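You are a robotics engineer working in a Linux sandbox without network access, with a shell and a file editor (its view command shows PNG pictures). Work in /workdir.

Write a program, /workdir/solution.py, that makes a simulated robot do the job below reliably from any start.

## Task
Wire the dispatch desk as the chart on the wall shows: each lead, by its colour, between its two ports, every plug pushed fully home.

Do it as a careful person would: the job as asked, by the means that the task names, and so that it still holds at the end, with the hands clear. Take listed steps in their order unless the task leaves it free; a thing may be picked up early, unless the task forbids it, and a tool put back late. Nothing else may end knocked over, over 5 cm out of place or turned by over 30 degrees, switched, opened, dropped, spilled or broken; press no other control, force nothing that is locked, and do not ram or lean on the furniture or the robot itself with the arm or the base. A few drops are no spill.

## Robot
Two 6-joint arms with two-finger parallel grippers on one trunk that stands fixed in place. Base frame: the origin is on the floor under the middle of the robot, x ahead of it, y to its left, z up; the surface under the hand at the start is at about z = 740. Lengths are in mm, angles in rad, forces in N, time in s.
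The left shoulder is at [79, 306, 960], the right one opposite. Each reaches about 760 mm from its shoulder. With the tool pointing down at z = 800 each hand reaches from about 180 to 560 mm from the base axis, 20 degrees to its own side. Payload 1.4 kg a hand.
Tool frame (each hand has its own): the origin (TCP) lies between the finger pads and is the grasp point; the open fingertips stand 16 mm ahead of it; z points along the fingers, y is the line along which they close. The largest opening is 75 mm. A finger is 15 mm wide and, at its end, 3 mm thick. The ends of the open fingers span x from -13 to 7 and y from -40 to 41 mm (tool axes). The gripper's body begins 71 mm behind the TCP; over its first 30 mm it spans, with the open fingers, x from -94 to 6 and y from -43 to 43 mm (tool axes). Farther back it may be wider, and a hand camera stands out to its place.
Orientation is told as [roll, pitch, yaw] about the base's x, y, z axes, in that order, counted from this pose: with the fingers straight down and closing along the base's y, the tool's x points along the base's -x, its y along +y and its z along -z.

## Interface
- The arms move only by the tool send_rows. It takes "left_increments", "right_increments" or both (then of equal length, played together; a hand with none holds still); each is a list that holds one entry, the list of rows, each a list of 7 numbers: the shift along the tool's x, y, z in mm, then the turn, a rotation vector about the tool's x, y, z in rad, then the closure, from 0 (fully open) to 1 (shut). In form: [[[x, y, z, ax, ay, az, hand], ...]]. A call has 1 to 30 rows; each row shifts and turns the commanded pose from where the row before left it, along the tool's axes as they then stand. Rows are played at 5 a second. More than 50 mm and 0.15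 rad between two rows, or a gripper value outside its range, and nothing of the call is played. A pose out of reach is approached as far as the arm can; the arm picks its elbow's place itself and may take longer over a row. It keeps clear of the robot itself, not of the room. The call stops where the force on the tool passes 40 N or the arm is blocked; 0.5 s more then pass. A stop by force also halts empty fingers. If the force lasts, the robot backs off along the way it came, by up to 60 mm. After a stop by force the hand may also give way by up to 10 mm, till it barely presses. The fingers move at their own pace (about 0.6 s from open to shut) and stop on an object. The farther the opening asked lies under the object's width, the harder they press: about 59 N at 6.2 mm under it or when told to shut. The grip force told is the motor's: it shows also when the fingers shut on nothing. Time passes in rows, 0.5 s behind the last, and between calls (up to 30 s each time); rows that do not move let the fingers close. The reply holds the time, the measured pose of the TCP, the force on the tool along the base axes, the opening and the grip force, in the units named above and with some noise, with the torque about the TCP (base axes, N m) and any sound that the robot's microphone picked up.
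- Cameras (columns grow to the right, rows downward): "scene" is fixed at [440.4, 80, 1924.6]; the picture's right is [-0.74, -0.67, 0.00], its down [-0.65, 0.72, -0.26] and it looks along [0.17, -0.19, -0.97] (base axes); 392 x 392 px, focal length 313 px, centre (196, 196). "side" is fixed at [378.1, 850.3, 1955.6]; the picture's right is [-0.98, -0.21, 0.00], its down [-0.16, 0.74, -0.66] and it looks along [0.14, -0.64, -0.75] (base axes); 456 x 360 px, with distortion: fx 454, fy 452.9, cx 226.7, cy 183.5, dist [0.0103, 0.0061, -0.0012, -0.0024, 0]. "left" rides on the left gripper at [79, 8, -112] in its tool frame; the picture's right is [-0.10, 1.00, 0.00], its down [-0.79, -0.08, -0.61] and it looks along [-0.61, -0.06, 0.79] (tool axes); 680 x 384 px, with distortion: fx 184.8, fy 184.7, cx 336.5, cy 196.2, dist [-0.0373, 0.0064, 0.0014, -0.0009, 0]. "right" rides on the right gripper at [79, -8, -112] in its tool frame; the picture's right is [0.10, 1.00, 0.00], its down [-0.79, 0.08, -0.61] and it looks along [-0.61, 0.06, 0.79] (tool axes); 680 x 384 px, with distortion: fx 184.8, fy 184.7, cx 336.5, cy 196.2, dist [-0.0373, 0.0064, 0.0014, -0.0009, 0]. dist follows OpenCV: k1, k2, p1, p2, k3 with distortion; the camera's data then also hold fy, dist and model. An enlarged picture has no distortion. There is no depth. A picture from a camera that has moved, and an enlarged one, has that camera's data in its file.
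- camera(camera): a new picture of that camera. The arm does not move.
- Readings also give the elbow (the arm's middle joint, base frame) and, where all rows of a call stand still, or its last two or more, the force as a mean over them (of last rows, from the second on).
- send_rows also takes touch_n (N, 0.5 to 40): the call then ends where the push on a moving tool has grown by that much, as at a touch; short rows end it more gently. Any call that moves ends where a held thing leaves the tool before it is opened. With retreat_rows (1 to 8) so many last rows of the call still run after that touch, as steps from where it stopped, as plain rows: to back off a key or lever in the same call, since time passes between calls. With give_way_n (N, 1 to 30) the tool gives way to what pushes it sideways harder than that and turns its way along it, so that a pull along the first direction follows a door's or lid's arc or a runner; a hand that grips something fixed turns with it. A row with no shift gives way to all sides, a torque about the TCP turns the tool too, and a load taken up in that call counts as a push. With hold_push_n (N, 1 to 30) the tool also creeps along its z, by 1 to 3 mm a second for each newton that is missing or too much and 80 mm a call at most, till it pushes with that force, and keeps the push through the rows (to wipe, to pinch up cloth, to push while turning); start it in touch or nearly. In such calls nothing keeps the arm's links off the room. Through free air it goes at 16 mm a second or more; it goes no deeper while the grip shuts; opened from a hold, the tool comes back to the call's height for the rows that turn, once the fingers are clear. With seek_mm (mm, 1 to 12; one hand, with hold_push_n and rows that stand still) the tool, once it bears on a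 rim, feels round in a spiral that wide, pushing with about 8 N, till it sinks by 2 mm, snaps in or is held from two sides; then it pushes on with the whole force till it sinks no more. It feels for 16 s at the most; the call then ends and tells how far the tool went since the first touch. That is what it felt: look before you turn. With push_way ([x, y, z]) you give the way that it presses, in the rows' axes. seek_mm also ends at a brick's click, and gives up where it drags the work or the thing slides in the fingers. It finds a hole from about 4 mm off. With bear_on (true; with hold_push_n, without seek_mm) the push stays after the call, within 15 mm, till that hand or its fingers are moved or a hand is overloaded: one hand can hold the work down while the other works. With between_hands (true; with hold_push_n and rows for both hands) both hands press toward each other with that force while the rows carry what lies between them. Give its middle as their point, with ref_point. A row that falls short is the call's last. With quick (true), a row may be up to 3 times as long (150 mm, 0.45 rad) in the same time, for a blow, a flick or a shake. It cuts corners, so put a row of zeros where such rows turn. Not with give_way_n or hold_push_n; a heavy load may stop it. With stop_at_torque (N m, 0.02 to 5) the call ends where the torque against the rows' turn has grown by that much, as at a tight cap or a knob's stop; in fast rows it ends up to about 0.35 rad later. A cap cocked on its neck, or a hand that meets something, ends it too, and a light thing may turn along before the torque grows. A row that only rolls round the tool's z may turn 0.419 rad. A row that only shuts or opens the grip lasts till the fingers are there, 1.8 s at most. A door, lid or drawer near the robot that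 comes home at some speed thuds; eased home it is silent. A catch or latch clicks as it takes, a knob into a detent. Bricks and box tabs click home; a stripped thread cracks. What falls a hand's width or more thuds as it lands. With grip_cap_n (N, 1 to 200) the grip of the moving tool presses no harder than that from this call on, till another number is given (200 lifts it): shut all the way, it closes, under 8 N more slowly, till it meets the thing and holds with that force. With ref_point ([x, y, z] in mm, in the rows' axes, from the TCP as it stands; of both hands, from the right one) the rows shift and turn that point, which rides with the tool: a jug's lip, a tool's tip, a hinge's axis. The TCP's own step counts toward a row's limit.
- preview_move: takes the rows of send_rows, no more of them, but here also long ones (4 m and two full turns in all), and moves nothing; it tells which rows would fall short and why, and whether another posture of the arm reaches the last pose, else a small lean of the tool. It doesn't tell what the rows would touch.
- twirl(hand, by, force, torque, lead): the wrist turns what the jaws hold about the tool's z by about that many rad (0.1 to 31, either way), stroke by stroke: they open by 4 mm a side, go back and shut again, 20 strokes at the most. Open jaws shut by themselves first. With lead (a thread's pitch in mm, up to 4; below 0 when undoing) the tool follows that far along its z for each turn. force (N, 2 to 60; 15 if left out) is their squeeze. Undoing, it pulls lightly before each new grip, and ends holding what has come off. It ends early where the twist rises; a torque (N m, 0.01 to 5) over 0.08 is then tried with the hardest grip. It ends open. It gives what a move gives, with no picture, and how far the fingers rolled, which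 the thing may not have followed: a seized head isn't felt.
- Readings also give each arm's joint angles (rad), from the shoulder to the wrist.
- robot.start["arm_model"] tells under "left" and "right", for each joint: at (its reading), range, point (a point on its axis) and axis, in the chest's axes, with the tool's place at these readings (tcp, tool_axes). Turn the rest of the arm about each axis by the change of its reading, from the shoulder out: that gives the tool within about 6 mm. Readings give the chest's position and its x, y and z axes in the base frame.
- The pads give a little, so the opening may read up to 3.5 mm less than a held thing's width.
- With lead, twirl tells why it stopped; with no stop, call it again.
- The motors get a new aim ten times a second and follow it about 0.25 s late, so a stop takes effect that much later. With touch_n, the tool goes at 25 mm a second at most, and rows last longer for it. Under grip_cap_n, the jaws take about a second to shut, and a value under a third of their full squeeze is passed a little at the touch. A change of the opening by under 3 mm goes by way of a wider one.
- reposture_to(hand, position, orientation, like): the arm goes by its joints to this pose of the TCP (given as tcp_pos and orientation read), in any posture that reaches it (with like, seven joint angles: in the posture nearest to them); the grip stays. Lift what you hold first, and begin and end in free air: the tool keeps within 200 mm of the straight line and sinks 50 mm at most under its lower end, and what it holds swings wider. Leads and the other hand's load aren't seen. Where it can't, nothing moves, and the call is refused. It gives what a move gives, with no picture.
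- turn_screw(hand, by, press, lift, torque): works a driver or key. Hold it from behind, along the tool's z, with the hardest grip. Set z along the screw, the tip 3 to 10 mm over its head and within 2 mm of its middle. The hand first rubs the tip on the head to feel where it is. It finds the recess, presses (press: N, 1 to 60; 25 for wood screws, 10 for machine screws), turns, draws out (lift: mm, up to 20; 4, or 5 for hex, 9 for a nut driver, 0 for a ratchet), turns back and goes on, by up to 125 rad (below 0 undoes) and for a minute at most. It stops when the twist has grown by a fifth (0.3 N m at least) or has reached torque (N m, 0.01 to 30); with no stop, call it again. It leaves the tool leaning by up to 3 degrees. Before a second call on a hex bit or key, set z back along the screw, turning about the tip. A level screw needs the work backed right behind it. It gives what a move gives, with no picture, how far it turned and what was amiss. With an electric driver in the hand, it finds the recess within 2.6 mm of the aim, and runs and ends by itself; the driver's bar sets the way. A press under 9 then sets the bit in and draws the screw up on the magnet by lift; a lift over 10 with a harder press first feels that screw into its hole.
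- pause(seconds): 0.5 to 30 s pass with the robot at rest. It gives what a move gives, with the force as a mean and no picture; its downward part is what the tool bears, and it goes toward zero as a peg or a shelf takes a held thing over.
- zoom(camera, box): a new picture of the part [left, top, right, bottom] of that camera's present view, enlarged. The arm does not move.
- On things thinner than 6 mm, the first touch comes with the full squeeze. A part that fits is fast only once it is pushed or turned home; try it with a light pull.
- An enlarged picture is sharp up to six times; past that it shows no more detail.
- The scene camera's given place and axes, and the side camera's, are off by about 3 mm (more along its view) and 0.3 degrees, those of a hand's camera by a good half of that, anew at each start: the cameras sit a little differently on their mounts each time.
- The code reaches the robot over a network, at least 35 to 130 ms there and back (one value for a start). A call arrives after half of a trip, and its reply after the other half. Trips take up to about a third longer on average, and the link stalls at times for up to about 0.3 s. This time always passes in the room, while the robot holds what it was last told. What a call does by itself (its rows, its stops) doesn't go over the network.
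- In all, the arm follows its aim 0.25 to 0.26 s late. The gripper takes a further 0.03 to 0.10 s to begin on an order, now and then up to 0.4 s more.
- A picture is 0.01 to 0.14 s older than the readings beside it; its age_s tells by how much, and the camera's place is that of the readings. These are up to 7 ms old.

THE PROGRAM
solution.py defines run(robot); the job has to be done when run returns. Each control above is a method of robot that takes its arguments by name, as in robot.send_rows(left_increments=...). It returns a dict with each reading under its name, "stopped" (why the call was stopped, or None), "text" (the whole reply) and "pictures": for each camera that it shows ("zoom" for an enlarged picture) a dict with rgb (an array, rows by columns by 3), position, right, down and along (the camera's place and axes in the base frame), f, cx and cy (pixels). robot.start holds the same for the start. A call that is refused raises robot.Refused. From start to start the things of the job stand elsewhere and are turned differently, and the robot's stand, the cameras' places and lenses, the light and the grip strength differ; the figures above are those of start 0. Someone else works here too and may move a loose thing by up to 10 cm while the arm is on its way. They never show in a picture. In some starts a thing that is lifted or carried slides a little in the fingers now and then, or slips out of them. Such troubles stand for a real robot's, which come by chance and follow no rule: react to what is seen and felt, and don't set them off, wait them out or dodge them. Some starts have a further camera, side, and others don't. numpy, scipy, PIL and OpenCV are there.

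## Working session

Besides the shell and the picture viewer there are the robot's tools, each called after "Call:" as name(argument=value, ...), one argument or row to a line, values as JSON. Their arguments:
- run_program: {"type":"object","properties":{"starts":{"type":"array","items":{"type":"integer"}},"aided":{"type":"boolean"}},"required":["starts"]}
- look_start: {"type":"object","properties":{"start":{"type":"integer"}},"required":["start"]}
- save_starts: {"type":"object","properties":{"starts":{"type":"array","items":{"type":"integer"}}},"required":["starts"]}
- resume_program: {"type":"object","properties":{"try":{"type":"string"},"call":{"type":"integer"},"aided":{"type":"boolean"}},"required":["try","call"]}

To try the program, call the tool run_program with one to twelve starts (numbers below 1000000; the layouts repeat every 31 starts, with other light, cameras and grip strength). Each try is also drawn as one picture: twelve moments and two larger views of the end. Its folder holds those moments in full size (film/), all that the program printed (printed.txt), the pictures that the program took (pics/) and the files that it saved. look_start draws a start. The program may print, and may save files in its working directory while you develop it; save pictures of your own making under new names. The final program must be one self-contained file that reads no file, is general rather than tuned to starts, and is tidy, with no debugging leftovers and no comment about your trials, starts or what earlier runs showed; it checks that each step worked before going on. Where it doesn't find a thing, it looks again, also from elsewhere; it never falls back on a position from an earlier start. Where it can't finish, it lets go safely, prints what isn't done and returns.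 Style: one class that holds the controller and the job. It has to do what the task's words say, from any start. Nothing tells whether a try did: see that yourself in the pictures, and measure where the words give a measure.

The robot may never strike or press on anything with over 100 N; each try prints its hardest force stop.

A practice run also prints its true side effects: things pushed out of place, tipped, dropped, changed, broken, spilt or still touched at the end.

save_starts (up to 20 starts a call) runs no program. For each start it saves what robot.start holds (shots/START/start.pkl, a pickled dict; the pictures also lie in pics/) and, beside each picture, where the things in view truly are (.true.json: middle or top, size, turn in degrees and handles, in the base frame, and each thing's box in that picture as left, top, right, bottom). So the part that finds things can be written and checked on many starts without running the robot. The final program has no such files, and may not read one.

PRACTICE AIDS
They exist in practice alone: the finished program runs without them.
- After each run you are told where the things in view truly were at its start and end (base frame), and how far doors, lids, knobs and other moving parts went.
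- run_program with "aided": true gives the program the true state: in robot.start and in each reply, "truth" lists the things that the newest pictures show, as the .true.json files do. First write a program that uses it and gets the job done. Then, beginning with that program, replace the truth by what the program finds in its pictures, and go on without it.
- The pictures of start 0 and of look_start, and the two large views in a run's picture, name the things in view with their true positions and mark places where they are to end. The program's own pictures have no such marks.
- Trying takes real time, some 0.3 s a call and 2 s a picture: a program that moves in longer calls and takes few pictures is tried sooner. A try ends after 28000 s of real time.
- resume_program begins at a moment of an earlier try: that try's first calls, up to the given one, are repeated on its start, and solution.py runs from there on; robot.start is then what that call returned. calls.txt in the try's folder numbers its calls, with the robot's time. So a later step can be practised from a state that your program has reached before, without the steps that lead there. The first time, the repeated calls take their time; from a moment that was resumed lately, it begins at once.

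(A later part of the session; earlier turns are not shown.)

```bash
cd /workdir && sed -n 505,975p src/n_job.py
```

```text
            if (np.linalg.norm(spots[inward > 22] - spot, axis=1) < 45).any():
                return spot
        return None

    def cable_grasp(self, colour, end):
        """A hand, a pose of its tool and a place for gripping a lead's cable near its loose end."""
        spots, directions = find_cable(self.desk.leads[colour], self.desk.points)
        costs = (np.abs(np.linalg.norm(spots - end, axis=1) - 45 - 12 * (self.setbacks[colour] % 3))
                 + 8 * np.maximum(0, 16 - self.on_map(self.distance_map(colour), spots))
                 + 70 * self.on_map(self.desk.in_loop, spots))
        seats = [self.port_pose(port)[:3, 3] for port in self.ports if port.filled and port.colour == colour]
        for index in np.argsort(costs)[::6]:
            if all(np.linalg.norm(spots[index] - seat) > 120 for seat in seats):
                for lean, hand, yaw in product((0, 20, -20), self.hands, (0, 180)):
                    tool = flat(*spots[index, :2], directions[index] + yaw) @ grasp_on(0, 0, lean, 0)
                    room, space = self.can_grasp(hand, tool)
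                    if room > 0.2 and space > 12:
                        return hand, tool, spots[index]
        raise RuntimeError(f"the {colour} lead is out of reach")

    def tug_goal(self, hand, tool, spot, end, port, reach):
        """Where to take a gripped cable so that its loose end trails about `reach` mm into the open."""
        goals = corners(self.desk.front - np.arange(90, 220, 20), spot[1] + np.arange(-180, 181, 20), spot[2])
        trail, lengths = np.linalg.norm(end - spot), np.linalg.norm(end - goals, axis=1) + 1
        ends = goals + (end - goals) * (trail / lengths)[:, None]
        costs = (np.abs(lengths - trail - reach) + 0.5 * (np.linalg.norm(goals - spot, axis=1) + trail - lengths)
                 + 3 * np.maximum(0, 35 - self.on_map(self.distance_map(port.colour), ends))
                 + 40 * self.on_map(self.desk.in_loop, ends))
        if self.partner(port).filled:
            anchor = apply(self.port_pose(self.partner(port)), (-TAIL - 10, 0, 0))
            costs += 8 * np.maximum(0, np.linalg.norm(goals - anchor, axis=1) - 0.92 * np.linalg.norm(spot - anchor))
        for goal in goals[np.argsort(costs)]:
            if self.can_grasp(hand, shifted(tool, goal - spot))[1] > 12:
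                return shifted(tool, goal - spot)
        return tool

    def tug(self, colour, end):
        """Draws a lead by its cable into the open, when the plug at this end cannot be seen or taken."""
        self.tugged = colour
        for port in self.open_ports(colour):
            port.plug_seen, port.fumbles = None, 0
        hand, tool, spot = self.cable_grasp(colour, end)
        hand.opening, hand.wary = 40.0, True
        self.travel(hand, shifted(tool, UP * HOVER))
        view = self.view(hand.name, self.close_view(hand, spot, 150), self.camera(hand), colour)
        points = desk_points(spot - 35, spot + 35) - UP * 3.5
        seen = find_cable(seen_at(view, view.like, points), points)[0] - spot
        if len(seen) == 0:
            raise RuntimeError(f"the {colour} cable does not lie where it was seen")
        tool = shifted(tool, seen[np.linalg.norm(seen, axis=1).argmin()] * (1, 1, 0))
        reach, lift = (200, 100.0) if end[0] < self.desk.edge + 11 else (70, 50.0)
        goal = self.tug_goal(hand, tool, spot, end, self.open_ports(colour)[0], reach)
        self.reach_down(hand, tool, 15.0)
        self.grip(hand, 0.0)
        self.travel(hand, shifted(goal, UP * 12), lift)
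        self.let_go(hand)

    # ---- turning a plug that lay on its side

    def meeting_place(self, hand, port):
        """Where to offer the held plug to the other hand, and two grips on its nose a quarter turn apart."""
        def fits(each, tool):
            shape = hand_points(each.arm, tool, 40)
            return (self.room(each, tool) > 0.1 and clearance(shape, self.obstacles()) > 22
                    and shape[:, 2].min() > DESK + 45)

        partner = self.partner(port)
        tied = partner.filled and port.colour in SHORT_LEADS
        root = apply(self.port_pose(partner) if tied else hand.plug.taken_from, (-TAIL - 70, 0, 0))
        plugs = [turned(place, -yaw * hand.side, pitch) for yaw, pitch in product((70, 90, 110), (-15, -30))
                 for place in corners(range(280, 421, 20), range(-300, 301, 25), (DESK + 110, DESK + 135))]
        for plug in sorted(plugs, key=lambda each: np.linalg.norm(apply(each, (-TAIL - 50, 0, 0)) - root)):
            if fits(hand, plug @ inverse(self.held(hand))):
                nose = plug @ leaning((FINGERTIP[0, 2] - NOSE_GRIP, 0, 0), 180, 90)
                for roll in range(0, 360, 90):
                    grips = [nose @ pose(about("z", roll + quarter)) for quarter in (0, 90)]
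                    if all(fits(self.other(hand), tool @ pose(None, (0, 0, -back)))
                           for tool, back in product(grips, (0, HOVER))):
                        return plug, grips[::(-1) ** port.rolls]
        raise RuntimeError(f"the hands cannot meet to turn the {port.colour} plug")

    def find_offered(self, hand, grips):
        """How far from its reckoned pose the other hand sees the held plug, from before both of its grips."""
        helper, shifts, scores = self.other(hand), grid((15, 1), (15, 1), (15, 1)), []
        plug = self.tool(hand) @ self.held(hand) @ pose(about("x", 90))
        for tool in grips:
            self.travel(helper, tool @ pose(None, (0, 0, -HOVER)))
            view = self.view(helper.name, self.close_view(helper, plug[:3, 3], 130), self.camera(helper), hand.plug.colour)
            scores.append(outline_scores(view, hand.plug.kind, plug, shifts))
        best = np.argmax(sum(scores) - np.linalg.norm(shifts, axis=1) / 50)
        if min(each[best] for each in scores) < 0.15:
            raise RuntimeError(f"the {helper.name} hand does not see the {hand.plug.colour} plug")
        return plug[:3, 3] + shifts[best]

    def grip_nose(self, helper, tool, across):
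        """Closes the fingers on a plug from the front, ever farther on till they feel its body's width."""
        for ahead in (-20, -8):
            self.steer(helper, tool @ pose(None, (0, 0, ahead)), 12.0)
        for ahead in range(0, 13, 3):
            self.steer(helper, tool @ pose(None, (0, 0, ahead)))
            excess = self.grip(helper, 0.0) + PAD_GIVE - across
            if excess > 2:
                break
            if excess > -1.4:
                return
            self.grip(helper, 40.0)
        raise RuntimeError(f"the {helper.name} hand got no hold of the plug")

    def hand_back(self, hand, rolled):
        """The other hand rolls the plug between the opened fingers, which grip it again clear of that hand."""
        for back in (0, 4, 8):
            self.grip(hand, 32.0)
            for pace in (20.0, 8.0, 8.0):
                self.steer(self.other(hand), rolled @ pose(None, (0, 0, -back)), pace)
            width = self.grip(hand, 0.0) + PAD_GIVE
            if width < PLUGS[hand.plug.kind].width + 1.5:
                break
        return width

    def turn_flat(self, hand, port):
        """The other hand takes the held plug by its nose, gives it a quarter turn and hands it back."""
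        helper, size = self.other(hand), PLUGS[port.kind]
        plug, (first, last) = self.meeting_place(hand, port)
        port.rolls += 1
        self.travel(hand, plug @ inverse(self.held(hand)), 80.0)
        helper.opening = 40.0
        try:
            shift = self.find_offered(hand, (last, first)) - plug[:3, 3]
            self.grip_nose(helper, shifted(first, shift), size.width if abs(first[2, 1]) > 0.5 else size.height)
            depth = -apply(inverse(self.tool(hand) @ self.held(hand)) @ self.tool(helper), FINGERTIP[0])[0]
            drawn = pose(None, (0, 0, -0.7 * max(0, depth - NOSE_GRIP)))
            width = self.hand_back(hand, self.tool(helper) @ inverse(first) @ last @ drawn)
        finally:
            self.let_go(helper)
            self.park(helper)
        self.check_hold(hand)
        hand.plug.on_side = width < (size.width + size.height) / 2

    # ---- plugging

    def tip(self, hand, port):
        """Where the held plug's tip is: how deep in the port, and how far left of it and above it."""
        return apply(inverse(self.port_pose(port)) @ self.tool(hand) @ self.held(hand),
                     (PLUGS[port.kind].tip[0], 0, 0))

    def tool_at(self, hand, port, tip):
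        """The tool's pose that holds the plug square to its port, with the tip at this place."""
        return (self.port_pose(port) @ pose(None, np.subtract(tip, (PLUGS[port.kind].tip[0], 0, 0)))
                @ inverse(self.held(hand)))

    def line_of_sight(self, hand):
        """The way from the camera to the held plug's tip, in the plug's axes, per mm of depth."""
        way = (PLUGS[hand.plug.kind].tip[0], 0, 0) - inverse(hand.plug.in_camera)[:3, 3]
        return way / way[0]

    def look_at_port(self, hand, port, width, fresh=None):
        """Measures the port's front; returns the picture."""
        picture = self.close_view(hand, apply(self.port_pose(port), (0, 0.2 * port.across, -8)), width)
        if port.device not in self.track(hand, picture, fresh) and not fresh:
            self.loosen(self.devices[port.device], (12, 12, 6))
            if port.device not in self.track(hand, picture):
                return None
        return picture

    def bring(self, hand, port, lowest):
        """Carries the plug to a place beside its port, from where the front is measured."""
        side = np.sign(apply(inverse(self.port_pose(port)), self.port_pose(self.partner(port))[:3, 3])[1])
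        self.loosen(self.devices[port.device], (1, 1, 0.5))
        for tip in ((-48, 32 * side, 22), (-48, -32 * side, 36)):
            self.travel(hand, self.tool_at(hand, port, tip), lowest)
            picture = self.look_at_port(hand, port, 240)
            if picture:
                self.measure_hold(hand, "beside the port", 1.1, picture)
                return
        self.calibrated = False
        raise RuntimeError(f"the {port.device} is not where it was")

    def off_course(self, hand, port, offset):
        """How far the tip is from the camera's line of sight to a point of the port's mouth."""
        tip = self.tip(hand, port)
        return tip - offset - tip[0] * self.line_of_sight(hand)

    def advance(self, hand, port, step, correction=(0, 0, 0)):
        """Moves the aim on by a step in the port's axes; the three big joints alone add a correction."""
        tool, way = self.tool(hand), self.port_pose(port)[:3, :3]
        change = self.angles_for(hand, shifted(tool, way @ step)) - self.angles_for(hand, tool)
        _, axes, points = arm_chain(hand.arm, joint_angles(hand.arm, tool))
        change[:3] += np.linalg.solve(np.cross(axes, tool[:3, 3] - points)[:3].T, way @ correction)
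        self.ease(hand, joint_angles(hand.arm, hand.aim) + change, 4.0)

    def aim(self, hand, port, offset):
        """Moves the tip up to the mouth of the port, and comes up anew until pictures show it on course.

        It goes along the camera's line of sight, so that an error in the plug's distance does no harm,
        and in even steps, so that the play and the friction of the joints stay taken up the same way.
        """
        def miss():
            return np.abs(self.off_course(hand, port, offset)).max()

        def glide(depth):
            for _ in range(6):
                if self.tip(hand, port)[0] < depth - 1.4:
                    self.advance(hand, port, 2.8 * self.line_of_sight(hand), -0.6 * self.off_course(hand, port, offset))

        for again in range(4):
            for depth, pace in ((-29, 12.0), (-21, 4.0), (-15, 4.0)):
                self.steer(hand, self.tool_at(hand, port, offset + depth * self.line_of_sight(hand)), pace)
                self.check_lag(hand)
            glide(-9.5)
            self.measure_hold(hand, "before the port", 1.1, self.look_at_port(hand, port, 140, port.device))
            if not self.can_plug(hand, port, inverse(self.held(hand)), -3.0):
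                raise RuntimeError(f"the {port.colour} plug has slid in the fingers")
            askew = np.linalg.norm(twist_between(self.tool(hand), self.tool_at(hand, port, offset))[3:])
            if again == 3 or (miss() < 2.8 and askew < 0.06):
                unsure = miss() > 1.2
                glide(-3.5)
                if unsure:
                    self.look_at_port(hand, port, 140, port.device)
                if miss() < 1.1 + 0.2 * again:
                    return

    def feed(self, hand, port, offset):
        """Goes on until the tip meets resistance."""
        correction = -0.6 * self.off_course(hand, port, offset)
        for depth in np.arange(self.tip(hand, port)[0], 12, 3):
            self.advance(hand, port, 3 * self.line_of_sight(hand) * (1, depth < 1.5, depth < 1.5), correction)
            correction = np.zeros(3)
            if self.tip(hand, port)[0] < depth + 0.5:
                break

    def press(self, hand, port, push, down=0.0):
        """Winds up the soft joints so that the tip pushes into the port and down, the plug staying square."""
        tool = self.tool_at(hand, port, self.tip(hand, port))
        force = self.port_pose(port)[:3, :3] @ (push, 0, -down)
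        point = apply(self.held(hand), (PLUGS[port.kind].tip[0] - 2, 0, 0))
        angles = (self.angles_for(hand, tool)
                  + joint_torques(hand.arm, joint_angles(hand.arm, tool), force, point) / STIFFNESS)
        played = self.play(hand, self.ramp_to(hand, joint_angles(hand.arm, hand.aim), angles, 40.0))
        self.check_hold(hand)
        return played

    def push_home(self, hand, port, entered):
        """Pushes ever harder, and also down so that the device stays put; returns whether it snapped.

        The push ends early where the tip slides off, the device gives way or the tip has not entered.
        """
        self.heard.discard("snap")
        depths = [self.tip(hand, port)[0]]
        for push in (5, 8, 11, 13, 15, 17, 19, 21):
            played = self.press(hand, port, push, 1.1 * (push - 5))
            depth, left, up = self.tip(hand, port)
            depths.append(depth)
            if ("snap" in self.heard or not played or abs(left) > 8 or up < -6.5
                    or depth - depths[0] - FLEX * (push - 3) > PLUGS[port.kind].tip[0] + 2
                    or (push >= 13 and not entered and depth - depths[1] < 0.15 * (push - 5))):
                break
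        self.press(hand, port, 0.0)
        self.loosen(self.devices[port.device], (2, 1.5, 1))
        return "snap" in self.heard

    def press_tight(self, hand, port):
        """Presses a plug the rest of its way, for it snaps a little before it is home, and lets go."""
        for push in (9, 15, 15, 15, 0):
            self.press(hand, port, push, 1.1 * max(0, push - 5))
        self.let_go(hand)

    def back_out(self, hand, port):
        """Pulls lightly; returns whether the plug came free, which one that is home does not."""
        first = self.tip(hand, port)[0]
        for pull in (2.0, 3.5, 5.0, 6.5, 8.0):
            self.press(hand, port, -pull, -0.7 * pull)
            if self.tip(hand, port)[0] + FLEX * pull < first - 4:
                self.command(hand, self.angles_for(hand, self.tool_at(hand, port, (-30, 0, 10))), 15.0)
                return True
        self.press(hand, port, 0.0)
        return False

    def grip_in_port(self, hand, port, plug, shifts):
        """Grips a plug that hangs in its port, the tool coming by way of these shifts."""
        on_plug = grasp_on(PLUGS[port.kind].height, 0, LEAN, GRIP_AT)
        plug, hand.plug = self.port_pose(port) if plug is None else plug, None
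        self.grip(hand, PLUGS[port.kind].width + 12)
        for shift in shifts:
            self.steer(hand, plug @ pose(None, shift) @ on_plug, 15.0)
        self.grip(hand, 0.0)
        hand.plug = Record(colour=port.colour, kind=port.kind, on_side=False, taken_from=plug, views={},
                           in_camera=inverse(on_plug @ self.camera_on_tool(hand)))
        self.check_hold(hand)

    def seat(self, hand, port):
        """Pushes the plug home and lets go, or else draws it out; one that jams is gripped anew, squarely."""
        for again in (False, True):
            if again:
                self.grip_in_port(hand, port, self.port_pose(port) @ pose(None, (-4, 0, 0)), [(0, 0, 0)] * 2)
            if self.push_home(hand, port, again):
                port.snapped = True
            elif self.back_out(hand, port):
                port.snapped = False
                return
            if port.snapped:
                break
        port.filled, port.plug_seen, self.failures = True, None, 0
        self.press_tight(hand, port)

    def plug_in(self, hand, port):
        for again in range(3):
            if again:
                self.measure_hold(hand, "drawn back", 0.9)
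                if self.held(hand)[2, 0] < np.sin(np.radians(LEAN - 7)):
                    raise RuntimeError(f"the {port.colour} plug has tipped in the fingers")
            offset = AIMS[port.misses % len(AIMS)]
            self.bring(hand, port, 0 if again else 75 if self.partner(port).filled or port.colour in SHORT_LEADS else 110)
            self.aim(hand, port, offset)
            self.feed(hand, port, offset)
            self.seat(hand, port)
            if port.filled:
                return
            port.misses += 1
            self.failures += 1
        raise RuntimeError(f"the {port.colour} plug did not go into the {port.device}")

    # ---- checking the plugs that are in

    def shows_plug(self, port):
        """Whether the last survey shows the lead's colour before this port."""
        spots = apply(self.port_pose(port), corners(range(-28, -13, 2), (-3, 0, 3), 3)
                      + grid((0, 1), (14, 2), (0, 1))[:, None])
        views = [self.view("scene", tile.picture, tile.camera, port.colour) for tile in self.desk.tiles]
        return max(seen_at(view, view.like, spots).mean(1).max() for view in views) > 0.6

    def look_at_seated(self, port):
        """Brings a hand before a port; returns it, and the pose of the plug there if that stands out."""
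        on_plug = grasp_on(PLUGS[port.kind].height, 0, LEAN, GRIP_AT)
        hand = max(self.hands, key=lambda each: self.room(each, self.port_pose(port) @ on_plug))
        self.park(self.other(hand))
        hand.opening, hand.wary = 40.0, True
        self.travel(hand, self.port_pose(port) @ pose(None, (-25, 0, 75)) @ on_plug)
        picture = self.look_at_port(hand, port, 200)
        if not picture:
            self.calibrated = False
            raise RuntimeError(f"the {port.device} is not where it was")
        home = self.port_pose(port)
        score, plug = search_plug(self.view(hand.name, picture, self.camera(hand), port.colour), port.kind,
                                  [home @ pose(about("z", yaw), (-5, 0, 0)) for yaw in range(-12, 13, 4)],
                                  grid((7, 0.5), (2, 0.5), (0, 1)) @ home[:3, :3].T)[0]
        return hand, plug if score > 0.4 else None

    def inspect(self, port):
        """Looks closely at a plug that may have come loose, and pushes it home again if it still hangs in.

        One that shows from above but does not stand out from its device is tried with the fingers.
        """
        port.inspected = True
        hand, plug = self.look_at_seated(port)
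        if plug is None or (inverse(self.port_pose(port)) @ plug)[0, 3] < -2.5:
            snapped, port.snapped, port.filled = port.snapped, False, False
            if plug is not None or self.shows_plug(port):
                self.grip_in_port(hand, port, plug, FROM_ABOVE)
                port.snapped = snapped
                self.seat(hand, port)
                if hand.plug:
                    self.lay_down(hand, port)

    def tighten(self, port):
        """Presses a plug home once more, as later work may have eased it out by tugging at its lead."""
        self.in_doubt.append(port)
        hand, plug = self.look_at_seated(port)
        self.grip_in_port(hand, port, plug, FROM_ABOVE)
        self.press_tight(hand, port)
        self.in_doubt.pop()

    def check_plugs(self):
        """Inspects the plugs that are in doubt; returns whether there were any."""
        if "pop" in self.heard:
            self.heard.discard("pop")
            self.in_doubt = [port for port in self.ports if port.filled]
        self.in_doubt = self.in_doubt or [port for port in self.ports if port.filled and not port.inspected
                                          and not (port.snapped and self.shows_plug(port))]
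        any_in_doubt = bool(self.in_doubt)
        self.in_doubt.sort(key=lambda port: self.port_pose(port)[1, 3])
        while self.in_doubt:
            self.inspect(self.in_doubt.pop())
        return any_in_doubt

    def tighten_plugs(self):
        """Goes along the plugs once the work on the leads is over; returns whether any were left."""
        self.to_tighten = [port for port in self.to_tighten if port.filled]
        any_left = bool(self.to_tighten)
        self.to_tighten.sort(key=lambda port: self.port_pose(port)[1, 3])
        while self.to_tighten and "pop" not in self.heard:
            self.tighten(self.to_tighten.pop())
        return any_left

    # ---- the job

    def handle(self, grasp):
        """Takes one plug, and plugs it in or lays it where it can be taken for that."""
        hand = grasp.hand
        hand.wary, self.tugged = grasp.crowded or self.meets_wiring(grasp.port.colour), None
        self.tried.append(grasp)
        grasp.port.fumbles += 1
        port = self.take(grasp)
        try:
            if hand.plug.square and self.can_plug(hand, port, inverse(self.held(hand)), 0.0):
                if hand.plug.on_side:
                    self.turn_flat(hand, port)
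                if not hand.plug.on_side:
                    self.measure_hold(hand, "lifted", 0.6)
                    if self.can_plug(hand, port, inverse(self.held(hand)), 1.0):
                        self.plug_in(hand, port)
        finally:
            if hand.plug:
                self.lay_down(hand, port)
        grasp.port.fumbles = 0

    def work_on(self, colour):
        """Brings a lead one step on: takes one of its plugs, or else tugs it to where that can be done."""
        self.setbacks[colour] += 1
        for search in (self.search_from_above, self.search_by_hand):
            pairs = self.assign(colour, search(colour))
            ends = [middle_of(plug.pose) for _, plug in pairs if plug.merit > 0.75]
            hanging = self.overhang(colour) if len(ends) < len(self.open_ports(colour)) else None
            if hanging is not None and not (ends and self.setbacks[colour] % 3 == 0):
                return self.tug(colour, hanging)
            grasp = self.next_grasp(pairs)
            if grasp:
                return self.handle(grasp) if grasp.port.fumbles < 2 else self.tug(colour, middle_of(grasp.plug))
            if ends:
                return self.tug(colour, ends[self.setbacks[colour] % len(ends)])
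        spots = find_cable(self.desk.leads[colour], self.desk.points)[0]
        if len(spots) == 0:
            raise RuntimeError(f"the {colour} lead is nowhere on the desk")
        return self.tug(colour, spots[len(spots) * (self.setbacks[colour] % 4) // 4])

    def step(self):
        """Looks at the desk and does the next thing; returns whether there was anything to do."""
        if not self.calibrated or self.failures >= 5:
            self.find_devices()
        if not self.known:
            return False
        self.survey()
        if self.check_plugs():
            return True
        colour = self.next_lead()
        if colour:
            self.to_tighten = list(self.ports)
            self.work_on(colour)
        return bool(colour) or self.tighten_plugs()

    def attempt(self, action, *arguments):
        """Returns what an action returns, or None after telling why it did not work out."""
        try:
            return action(*arguments)
        except (RuntimeError, self.robot.Refused) as setback:
            print(f"Setback: {setback}.")
            self.failures += 1
            return None

    def run(self):
        for _ in range(110):
            busy = self.attempt(self.step)
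            if busy is None:
                for hand in self.hands:
                    if not hand.parked:
                        self.attempt(self.let_go, hand)
            elif not busy:
                break
        self.attempt(self.park)
        for port in self.ports:
            if not (port.filled and port.snapped):
                print(f"Not done: the {port.colour} lead has not snapped into the {port.device}'s {port.label} port.")
```

```bash
cd /workdir && cat src/m_core.py
```

```text
# ------------------------------------------------------------------------ the controller and the job

CHART = {"green": (("printer", "USB"), ("computer", "USB 1")),
         "red": (("printer", "24 V"), ("power", "24 V")),
         "black": (("power", "12 V"), ("computer", "12 V")),
         "yellow": (("power", "NET"), ("computer", "NET")),
         "white": (("computer", "USB 2"), ("scale", "USB"))}
CABLES = {"green": 460, "red": 310, "black": 330, "yellow": 250, "white": 250}  # mm between the plugs
SHORT_LEADS = ("yellow", "white")
LEAN = 40.0  # degrees by which the fingers lean ahead, to stay clear of a front while plugging
GRIP_AT = 19.0  # mm behind its shoulder at which a plug is gripped for that
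HOVER = 45.0  # mm above a grasp from where the hand takes a last look
OVER_WIRING = 120.0  # mm above the desk at which open fingers catch no lead that is plugged in
HIGH_GRIP = 3.5  # mm above the desk at which the fingertips stay where cables lie beside a plug
PAD_GIVE = 1.1  # mm by which the opening reads less than a held plug's width
AIMS = np.array([(0, 0, 0.4), (0, 0, 1.0), (0, 0, -1.3), (0, 1.3, 0.6), (0, -1.3, 0.6)])  # off a port's middle
NOSE_GRIP = 5.0  # mm of a plug's body that the other hand grips to turn it
FROM_ABOVE = ((-10, 0, 25), (-3, 0, 8), (0, 0, 0))  # the way of the fingers to a plug in its port
FLEX = 0.3  # mm by which the readings run ahead of the plug for each newton of push

ARM_DOUBT = np.radians([2.5] * 6 + [0.8] * 6 + [0.05, 0.1, 0.15, 0.3, 0.3, 0.3])
ARM_SAG = np.radians([0, 0.2, 0.25, 0.35, 0.2, 0])
MOUNT_DOUBT = spread(1.7, 0.27)
SLACK_DOUBT = spread(1.4, 0.4)
SCENE_DOUBT = np.array([7.0, 7.0])
DEVICE_DOUBT = np.array([60.0, 60.0, 15.0])


class DeskWiring:
    """The controller and the job.

    One Kalman filter holds what the cameras tell: each arm's joint errors, each camera's seat
    on its mount, the slack left over at the present pose, and where the devices stand.
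    A step that does not work out raises RuntimeError, and the job goes on from a new look.
    """

    def __init__(self, robot):
        self.robot = robot
        self.readings = robot.start
        self.heard = set()
        self.state, self.doubt = np.zeros(0), np.zeros((0, 0))
        self.hands = [self.add_hand(name) for name in HANDS]
        self.devices = {name: self.add_unknowns(np.zeros(3), DEVICE_DOUBT) for name in DEVICES}
        self.scene = self.add_unknowns(np.zeros(2), SCENE_DOUBT)
        self.first_doubt = self.doubt.copy()
        self.known, self.calibrated, self.registered = set(), False, False
        self.ports = [Record(colour=colour, device=device, label=label, across=across, kind=kind,
                             filled=False, snapped=False, inspected=False, plug_seen=None, rolls=0, misses=0, fumbles=0)
                      for colour, ends in CHART.items() for device, wanted in ends
                      for label, across, kind in DEVICES[device].ports if label == wanted]
        self.desk = None
        self.desk_colours = {}
        self.setbacks = dict.fromkeys(CHART, 0)
        self.failures = 0
        self.tried = []
        self.tugged = None
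        self.in_doubt, self.to_tighten = [], []

    # ---- the filter

    def add_unknowns(self, values, deviations):
        part = np.arange(len(values)) + len(self.state)
        self.state = np.r_[self.state, values]
        self.doubt = np.pad(self.doubt, (0, len(values)))
        self.doubt[part, part] = np.square(deviations)
        return part

    def add_hand(self, name):
        start = self.robot.start
        hand = Record(name=name, side=1 if name == "left" else -1, lens=start["pictures"][name],
                      arm=build_arm(start["arm_model"][name], np.array(start["chest position"])),
                      errors=self.add_unknowns(np.r_[np.zeros(12), ARM_SAG], ARM_DOUBT),
                      mount=self.add_unknowns(np.zeros(6), MOUNT_DOUBT),
                      slack=self.add_unknowns(np.zeros(6), SLACK_DOUBT),
                      opening=75.0, plug=None, parked=False, wary=False, fingers_seen=False)
        hand.aim = self.read_tool(hand)
        hand.camera = inverse(hand.aim) @ camera_pose(hand.lens)
        return hand

    def read_tool(self, hand):
        rotation = Rotation.from_euler("xyz", self.readings[f"{hand.name}_orientation"]).as_matrix()
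        return pose(rotation @ TOOL_DOWN, self.readings[f"{hand.name}_tcp_pos"])

    def read_angles(self, hand):
        return joint_angles(hand.arm, self.read_tool(hand))

    def tool(self, hand, state=None):
        """Where the tool truly is."""
        state = self.state if state is None else state
        angles = self.read_angles(hand)
        angles = angles + joint_errors(hand.arm, angles, state[hand.errors])
        return nudged(arm_chain(hand.arm, angles)[0], state[hand.slack])

    def angles_for(self, hand, tool):
        """The joint readings at which the tool truly has this pose."""
        true = joint_angles(hand.arm, nudged(tool, -self.state[hand.slack]))
        angles = true
        for _ in range(3):
            angles = true - joint_errors(hand.arm, angles, self.state[hand.errors])
        return angles

    def camera_on_tool(self, hand, state=None):
        return nudged(hand.camera, (self.state if state is None else state)[hand.mount])

    def camera(self, hand, state=None):
        return self.tool(hand, state) @ self.camera_on_tool(hand, state)

    def device(self, name, state=None):
        return flat(*(self.state if state is None else state)[self.devices[name]])

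    def revised(self, parts, residual):
        """The filter's state and doubt after a measurement whose residual depends on some parts."""
        used = np.concatenate(parts)
        root = np.linalg.cholesky(self.doubt[np.ix_(used, used)])
        gain = np.linalg.solve(root, self.doubt[used]).T
        count = len(residual(self.state))
        step, information = solve(lambda x: np.r_[residual(self.state + gain @ x), x],
                                  np.zeros(len(used)), np.full(len(used), 1e-3), 3)
        step, information = solve(lambda x: np.r_[residual(self.state + gain @ x), x],
                                  step, np.full(len(used), 1e-3), 3, count)
        shrink = np.eye(len(used)) - np.linalg.inv(information)
        return self.state + gain @ step, self.doubt - gain @ shrink @ gain.T, step @ step

    def loosen(self, part, deviations):
        self.doubt[part, part] += np.square(deviations)

    def age_slack(self, hand, moved):
        """The slack known at one pose tells less the farther the hand has gone."""
        keep = np.exp(-(np.linalg.norm(moved / spread(150, 40)) + 0.05))
        self.state[hand.slack] *= keep
        self.doubt[hand.slack] *= keep
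        self.doubt[:, hand.slack] *= keep
        self.loosen(hand.slack, SLACK_DOUBT * np.sqrt(1 - keep ** 2))

    # ---- sounds and pictures

    def listen(self, reply):
        self.heard.update(re.findall(r"\b(snap|pop)\b", reply["text"]))
        return reply

    def enlarged(self, name, pixel, factor):
        size = np.array(self.robot.start["pictures"][name]["rgb"].shape[1::-1])
        half = size / np.clip(factor, 1.2, 6.0) / 2
        middle = np.clip(pixel, half, size - half)
        box = [int(round(edge)) for edge in (*(middle - half), *(middle + half))]
        return self.listen(self.robot.zoom(camera=name, box=box))["pictures"]["zoom"]

    def close_view(self, hand, point, width):
        """An enlarged picture that shows about `width` mm around a point."""
        local = apply(inverse(self.camera(hand)), point)
        factor = hand.lens["rgb"].shape[1] * local[2] / (hand.lens["f"] * width)
        return self.enlarged(hand.name, project(hand.lens, local), factor)

    def view(self, name, picture, camera, colour):
        """A picture prepared for finding one colour, with the desk as the measure of its light."""
        desk = desk_colour(picture["rgb"])
        if desk is not None:
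            self.desk_colours[name] = desk
        return prepared(picture, camera, colour, self.desk_colours.get(name, DESK_COLOUR * 200))

    def absorb(self, hand, picture, name, marks):
        """Updates the filter from a front's marks, unless it cannot explain them."""
        def residual(state):
            seen = apply(inverse(self.camera(hand, state)) @ self.device(name, state), marks.places)
            return ((project(picture, seen) - marks.pixels) / marks.doubt[:, None]).ravel()

        state, doubt, surprise = self.revised([hand.errors, hand.mount, hand.slack,
                                               self.devices[name]], residual)
        if surprise > 60 or np.median(np.abs(residual(state))) > 1.6:
            return False
        self.state, self.doubt = state, doubt
        return True

    def discover(self, hand, picture, names):
        """Looks for fronts anywhere in a picture and measures each in a closer one; returns those found."""
        camera, found = self.camera(hand), set()
        planes = [inverse(camera) @ flat(camera[0, 3] + distance, camera[1, 3], yaw)
                  for distance in np.geomspace(135, 440, 23) for yaw in range(-25, 26, 5)]
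        guesses = find_fronts(picture, sorted(names), planes, (260, 60))
        for name in sorted(guesses, key=lambda name: (name not in self.known, -len(DEVICES[name].ports))):
            score, guess = guesses[name]
            if score < 0.42:
                continue
            closer = self.close_view(hand, apply(self.camera(hand) @ guess, (0, 0, DEVICES[name].level)), 230)
            marks = front_marks(closer, name, front_marks(picture, name, guess).pose)
            if marks.distinct >= 2 + sum(2 - port.filled for port in self.ports if port.device == name):
                if name not in self.known:
                    seen = self.camera(hand) @ marks.pose
                    self.state[self.devices[name]] = *seen[:2, 3], heading(seen)
                if self.absorb(hand, closer, name, marks):
                    found.add(name)
        self.known |= found
        return found

    def track(self, hand, picture, fresh=None):
        """Updates the filter from the known fronts in a picture; returns those that it showed.

        The front named as `fresh` has just been measured, so that a single distinct mark will do.
        """
        shown = []
        for name in sorted(self.known, key=lambda name: np.linalg.norm(
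                self.device(name)[:3, 3] - self.tool(hand)[:3, 3])):
            guess = inverse(self.camera(hand)) @ self.device(name)
            places = apply(guess, on_front(*front_drawing(name, 1)[1][:, :2].T))
            if (inverse(guess)[0, 3] > -30 or pixel_size(picture, guess).max() > 2.0
                    or (in_picture(picture, project(picture, places)) & (places[:, 2] > 40)).sum() < 3):
                continue
            marks = front_marks(picture, name, guess)
            if marks.distinct < 4:
                guess = find_fronts(picture, [name], [guess], (25, 25))[name][1]
                marks = max(marks, front_marks(picture, name, guess), key=lambda found: found.distinct)
            needed = 1 if name == fresh and len(marks.places) > 5 else 3
            if marks.distinct >= needed and self.absorb(hand, picture, name, marks):
                shown.append(name)
        return shown

    def look_at_fingers(self, hand):
        """Finds how the camera sits on the hand, from where it sees the fingertips."""
        def residual(state):
            return (project(picture, apply(inverse(self.camera_on_tool(hand, state)), tips))
                    - project(picture, apply(inverse(hand.camera), tips + shifts))).ravel() / 2.5

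        picture = self.close_view(hand, apply(self.tool(hand), (0, 0, 10)), 110)
        view = self.view(hand.name, picture, hand.camera, "black")
        tips = corners(4, np.array([-1, 1]) * (self.readings[f"{hand.name}_opening"] / 2 + 1.7), FINGERTIP[0, 2])
        scores, shifts = zip(*(find_fingertip(view, tip) for tip in tips))
        if min(scores) > 0.4 and np.ptp(shifts, axis=0).max() < 1.1:
            self.state, self.doubt, _ = self.revised([hand.mount], residual)
            hand.fingers_seen = True

    # ---- motion

    def play(self, hand, postures):
        """Sends a hand through commanded postures; returns whether all were played."""
        hand.parked = False
        for first in range(0, len(postures), 30):
            rows = []
            for angles in postures[first:first + 30]:
                step = inverse(hand.aim) @ arm_chain(hand.arm, angles)[0]
                shift, spin = step[:3, 3].round(1), turn_vector(step[:3, :3]).round(3)
                rows.append([*map(float, shift), *map(float, spin), float(1 - hand.opening / 75)])
                hand.aim = hand.aim @ pose(turn(spin), shift)
            before = self.read_tool(hand)
            self.readings = self.listen(self.robot.send_rows(**{f"{hand.name}_increments": [rows]}))
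            self.age_slack(hand, twist_between(before, self.read_tool(hand)))
            if self.readings["stopped"] or "out of reach" in self.readings["text"]:
                hand.aim = self.read_tool(hand)
                return False
        return True

    def ramp_to(self, hand, start, goal, pace):
        """Postures from one to another, the tool going `pace` mm a row at most."""
        twist = twist_between(arm_chain(hand.arm, start)[0], arm_chain(hand.arm, goal)[0])
        count = int(max(np.linalg.norm(twist[:3]) / pace,
                        np.linalg.norm(twist[3:]) / min(0.13, pace / 150))) + 1
        return list(np.linspace(start, goal, count + 1)[1:])

    def command(self, hand, angles, pace=8.0):
        return self.play(hand, self.ramp_to(hand, joint_angles(hand.arm, hand.aim), angles, pace) + [angles])

    def tension(self, hand):
        return joint_angles(hand.arm, hand.aim) - self.read_angles(hand)

    def ease(self, hand, angles, pace):
        """A short move that has to go through, with the plug staying in the fingers."""
        played = self.command(hand, angles, pace)
        self.check_hold(hand)
        if not played:
            raise RuntimeError(f"the {hand.name} arm was stopped")

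    def steer(self, hand, goal, pace=8.0):
        """A short step to a true pose, keeping the tension that carries the joints' friction."""
        self.ease(hand, self.angles_for(hand, goal) + self.tension(hand), pace)

    def grip(self, hand, opening):
        """Sets the fingers and returns the opening that they came to."""
        hand.opening = opening
        self.play(hand, [joint_angles(hand.arm, hand.aim)] * 4)
        return self.readings[f"{hand.name}_opening"]

    def port_pose(self, port):
        """The pose of a plug that is home in this port."""
        return self.device(port.device) @ pose(None, (0, -port.across, DEVICES[port.device].level))

    def box(self, name):
        depth, width, height = DEVICES[name].size
        return self.device(name), (0, -width / 2, 0), (depth, width / 2, height)

    def obstacles(self):
        """The devices and the plugs in them, as boxes."""
        return ([self.box(name) for name in sorted(self.known)]
                + [(self.port_pose(port), (-TAIL - 2, -9, -6), (0, 9, 6)) for port in self.ports if port.filled])

    def room(self, hand, tool):
        """How far (rad) the arm is from its limits with the tool at this pose; 100 mm count as 1."""
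        room = joint_room(hand.arm, joint_angles(hand.arm, tool))
        if room < -0.14:
            return room
        angles = self.angles_for(hand, tool)
        return min(joint_room(hand.arm, angles),
                   clearance(apply(arm_chain(hand.arm, angles)[0], hand_shape(16)), [BEAM]) / 100)

    def path(self, hand, stops):
        """Postures along lines between true poses, bent round the shoulder, the wrist turning as its joints allow."""
        low, high = hand.arm.limits.T + [[0.02], [-0.02]]
        low[2] = 0.3
        ends = [np.clip(self.angles_for(hand, stop), low, high) for stop in stops]
        postures = []
        for first, last in zip(ends, ends[1:]):
            start, goal = (arm_chain(hand.arm, angles)[0][:3, 3] - hand.arm.base for angles in (first, last))
            count = int(max(np.linalg.norm(goal - start) / 24, np.abs(last - first).max() / 0.1)) + 1
            for part in np.arange(1, count + 1) / count:
                rotation = arm_chain(hand.arm, first + (last - first) * part)[0][:3, :3]
                place = start + (goal - start) * part
                berth = min(230, (1 - part) * np.hypot(*start[:2]) + part * np.hypot(*goal[:2]))
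                place[:2] *= max(1, berth / np.hypot(*place[:2]))
                postures.append(np.clip(joint_angles(hand.arm, pose(rotation, hand.arm.base + place)), low, high))
        return postures

    def free_space(self, hand, postures):
        """The least distance of the hand and its plug from any obstacle over some postures."""
        def swept(all_angles):
            tools = [arm_chain(hand.arm, angles)[0] for angles in all_angles]
            return np.vstack([part for tool in tools
                              for part in (hand_points(hand.arm, tool, round(max(hand.opening, 16))), apply(tool, load))])

        load = apply(self.held(hand), corners((13, -TAIL), (-8, 8), -6)) if hand.plug else np.zeros((1, 3))
        true = [angles + joint_errors(hand.arm, angles, self.state[hand.errors]) for angles in postures]
        return min(clearance(swept(true), self.obstacles()), 3 * clearance(swept(postures), [BEAM]))

    def travel(self, hand, goal, lowest=OVER_WIRING):
        """Takes the tool to a true pose, `lowest` mm over the desk or as much higher as it must."""
        start = self.tool(hand)
        needed = min(15.0, self.free_space(hand, [self.read_angles(hand), self.angles_for(hand, goal)]) - 3)
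        routes = []
        for height in DESK + lowest + np.array([0, 35, 80, 135, 190]):
            over = [shifted(end, UP * max(0, height - end[2, 3])) for end in (start, goal)]
            route = self.path(hand, [start, *over, goal])
            routes.append((self.free_space(hand, route), route))
            if routes[-1][0] >= needed:
                break
        postures = [joint_angles(hand.arm, hand.aim)]
        for angles in max(routes, key=lambda each: round(each[0]))[1]:
            if np.abs(angles - postures[-1]).max() > 0.004:
                postures += self.ramp_to(hand, postures[-1], angles, 30.0 if hand.plug else 45.0)
        self.follow(hand, postures[1:] + postures[-1:])

    def follow(self, hand, postures):
        """Plays postures and checks that the arm came along; stepwise where a cable may get caught."""
        for part in np.array_split(postures, len(postures) if hand.wary and hand.opening == 0 else 1):
            self.check_lag(hand, self.play(hand, part))
        hand.aim = nudged(hand.aim, 0.25 * twist_between(hand.aim, self.read_tool(hand)))

    def check_lag(self, hand, played=True):
        """Eases off and gives up the move where something holds the hand back."""
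        lag = twist_between(hand.aim, self.read_tool(hand)) / (spread(16, 3) if hand.opening == 0 else spread(25, 6))
        if not played or np.linalg.norm(lag.reshape(2, 3), axis=1).max() > 1:
            self.command(hand, self.read_angles(hand), 20.0)
            self.check_hold(hand)
            raise RuntimeError(f"something held the {hand.name} arm back")
        self.check_hold(hand)

    def parking_place(self, hand):
        """That of two poses aside in which the hand hides less of the leads from the scene camera."""
        def hiding(tool):
            spots = cast(camera_pose(self.robot.start["pictures"]["scene"]), hand_points(hand.arm, tool, 75))
            return (np.abs(spots[:, :2] - (360, 0)) < (160, 380)).all(1).sum()

        return min(leaning((235, 470 * hand.side, 1000), 40 * hand.side, 0),
                   leaning((400, 480 * hand.side, 1220), 30 * hand.side, 60), key=hiding)

    def park(self, *hands):
        """Takes some hands, or both, out of the view from above."""
        for hand in hands or self.hands:
            if not hand.parked:
                self.travel(hand, self.parking_place(hand))
                hand.parked = True

    def other(self, hand):
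        return next(each for each in self.hands if each is not hand)

    def held(self, hand):
        """The held plug's pose in the tool's frame."""
        return self.camera_on_tool(hand) @ hand.plug.in_camera

    def check_hold(self, hand):
        if hand.plug and self.readings[f"{hand.name}_opening"] < 7.0:
            colour, hand.plug = hand.plug.colour, None
            raise RuntimeError(f"the {colour} plug slipped out of the fingers")
```

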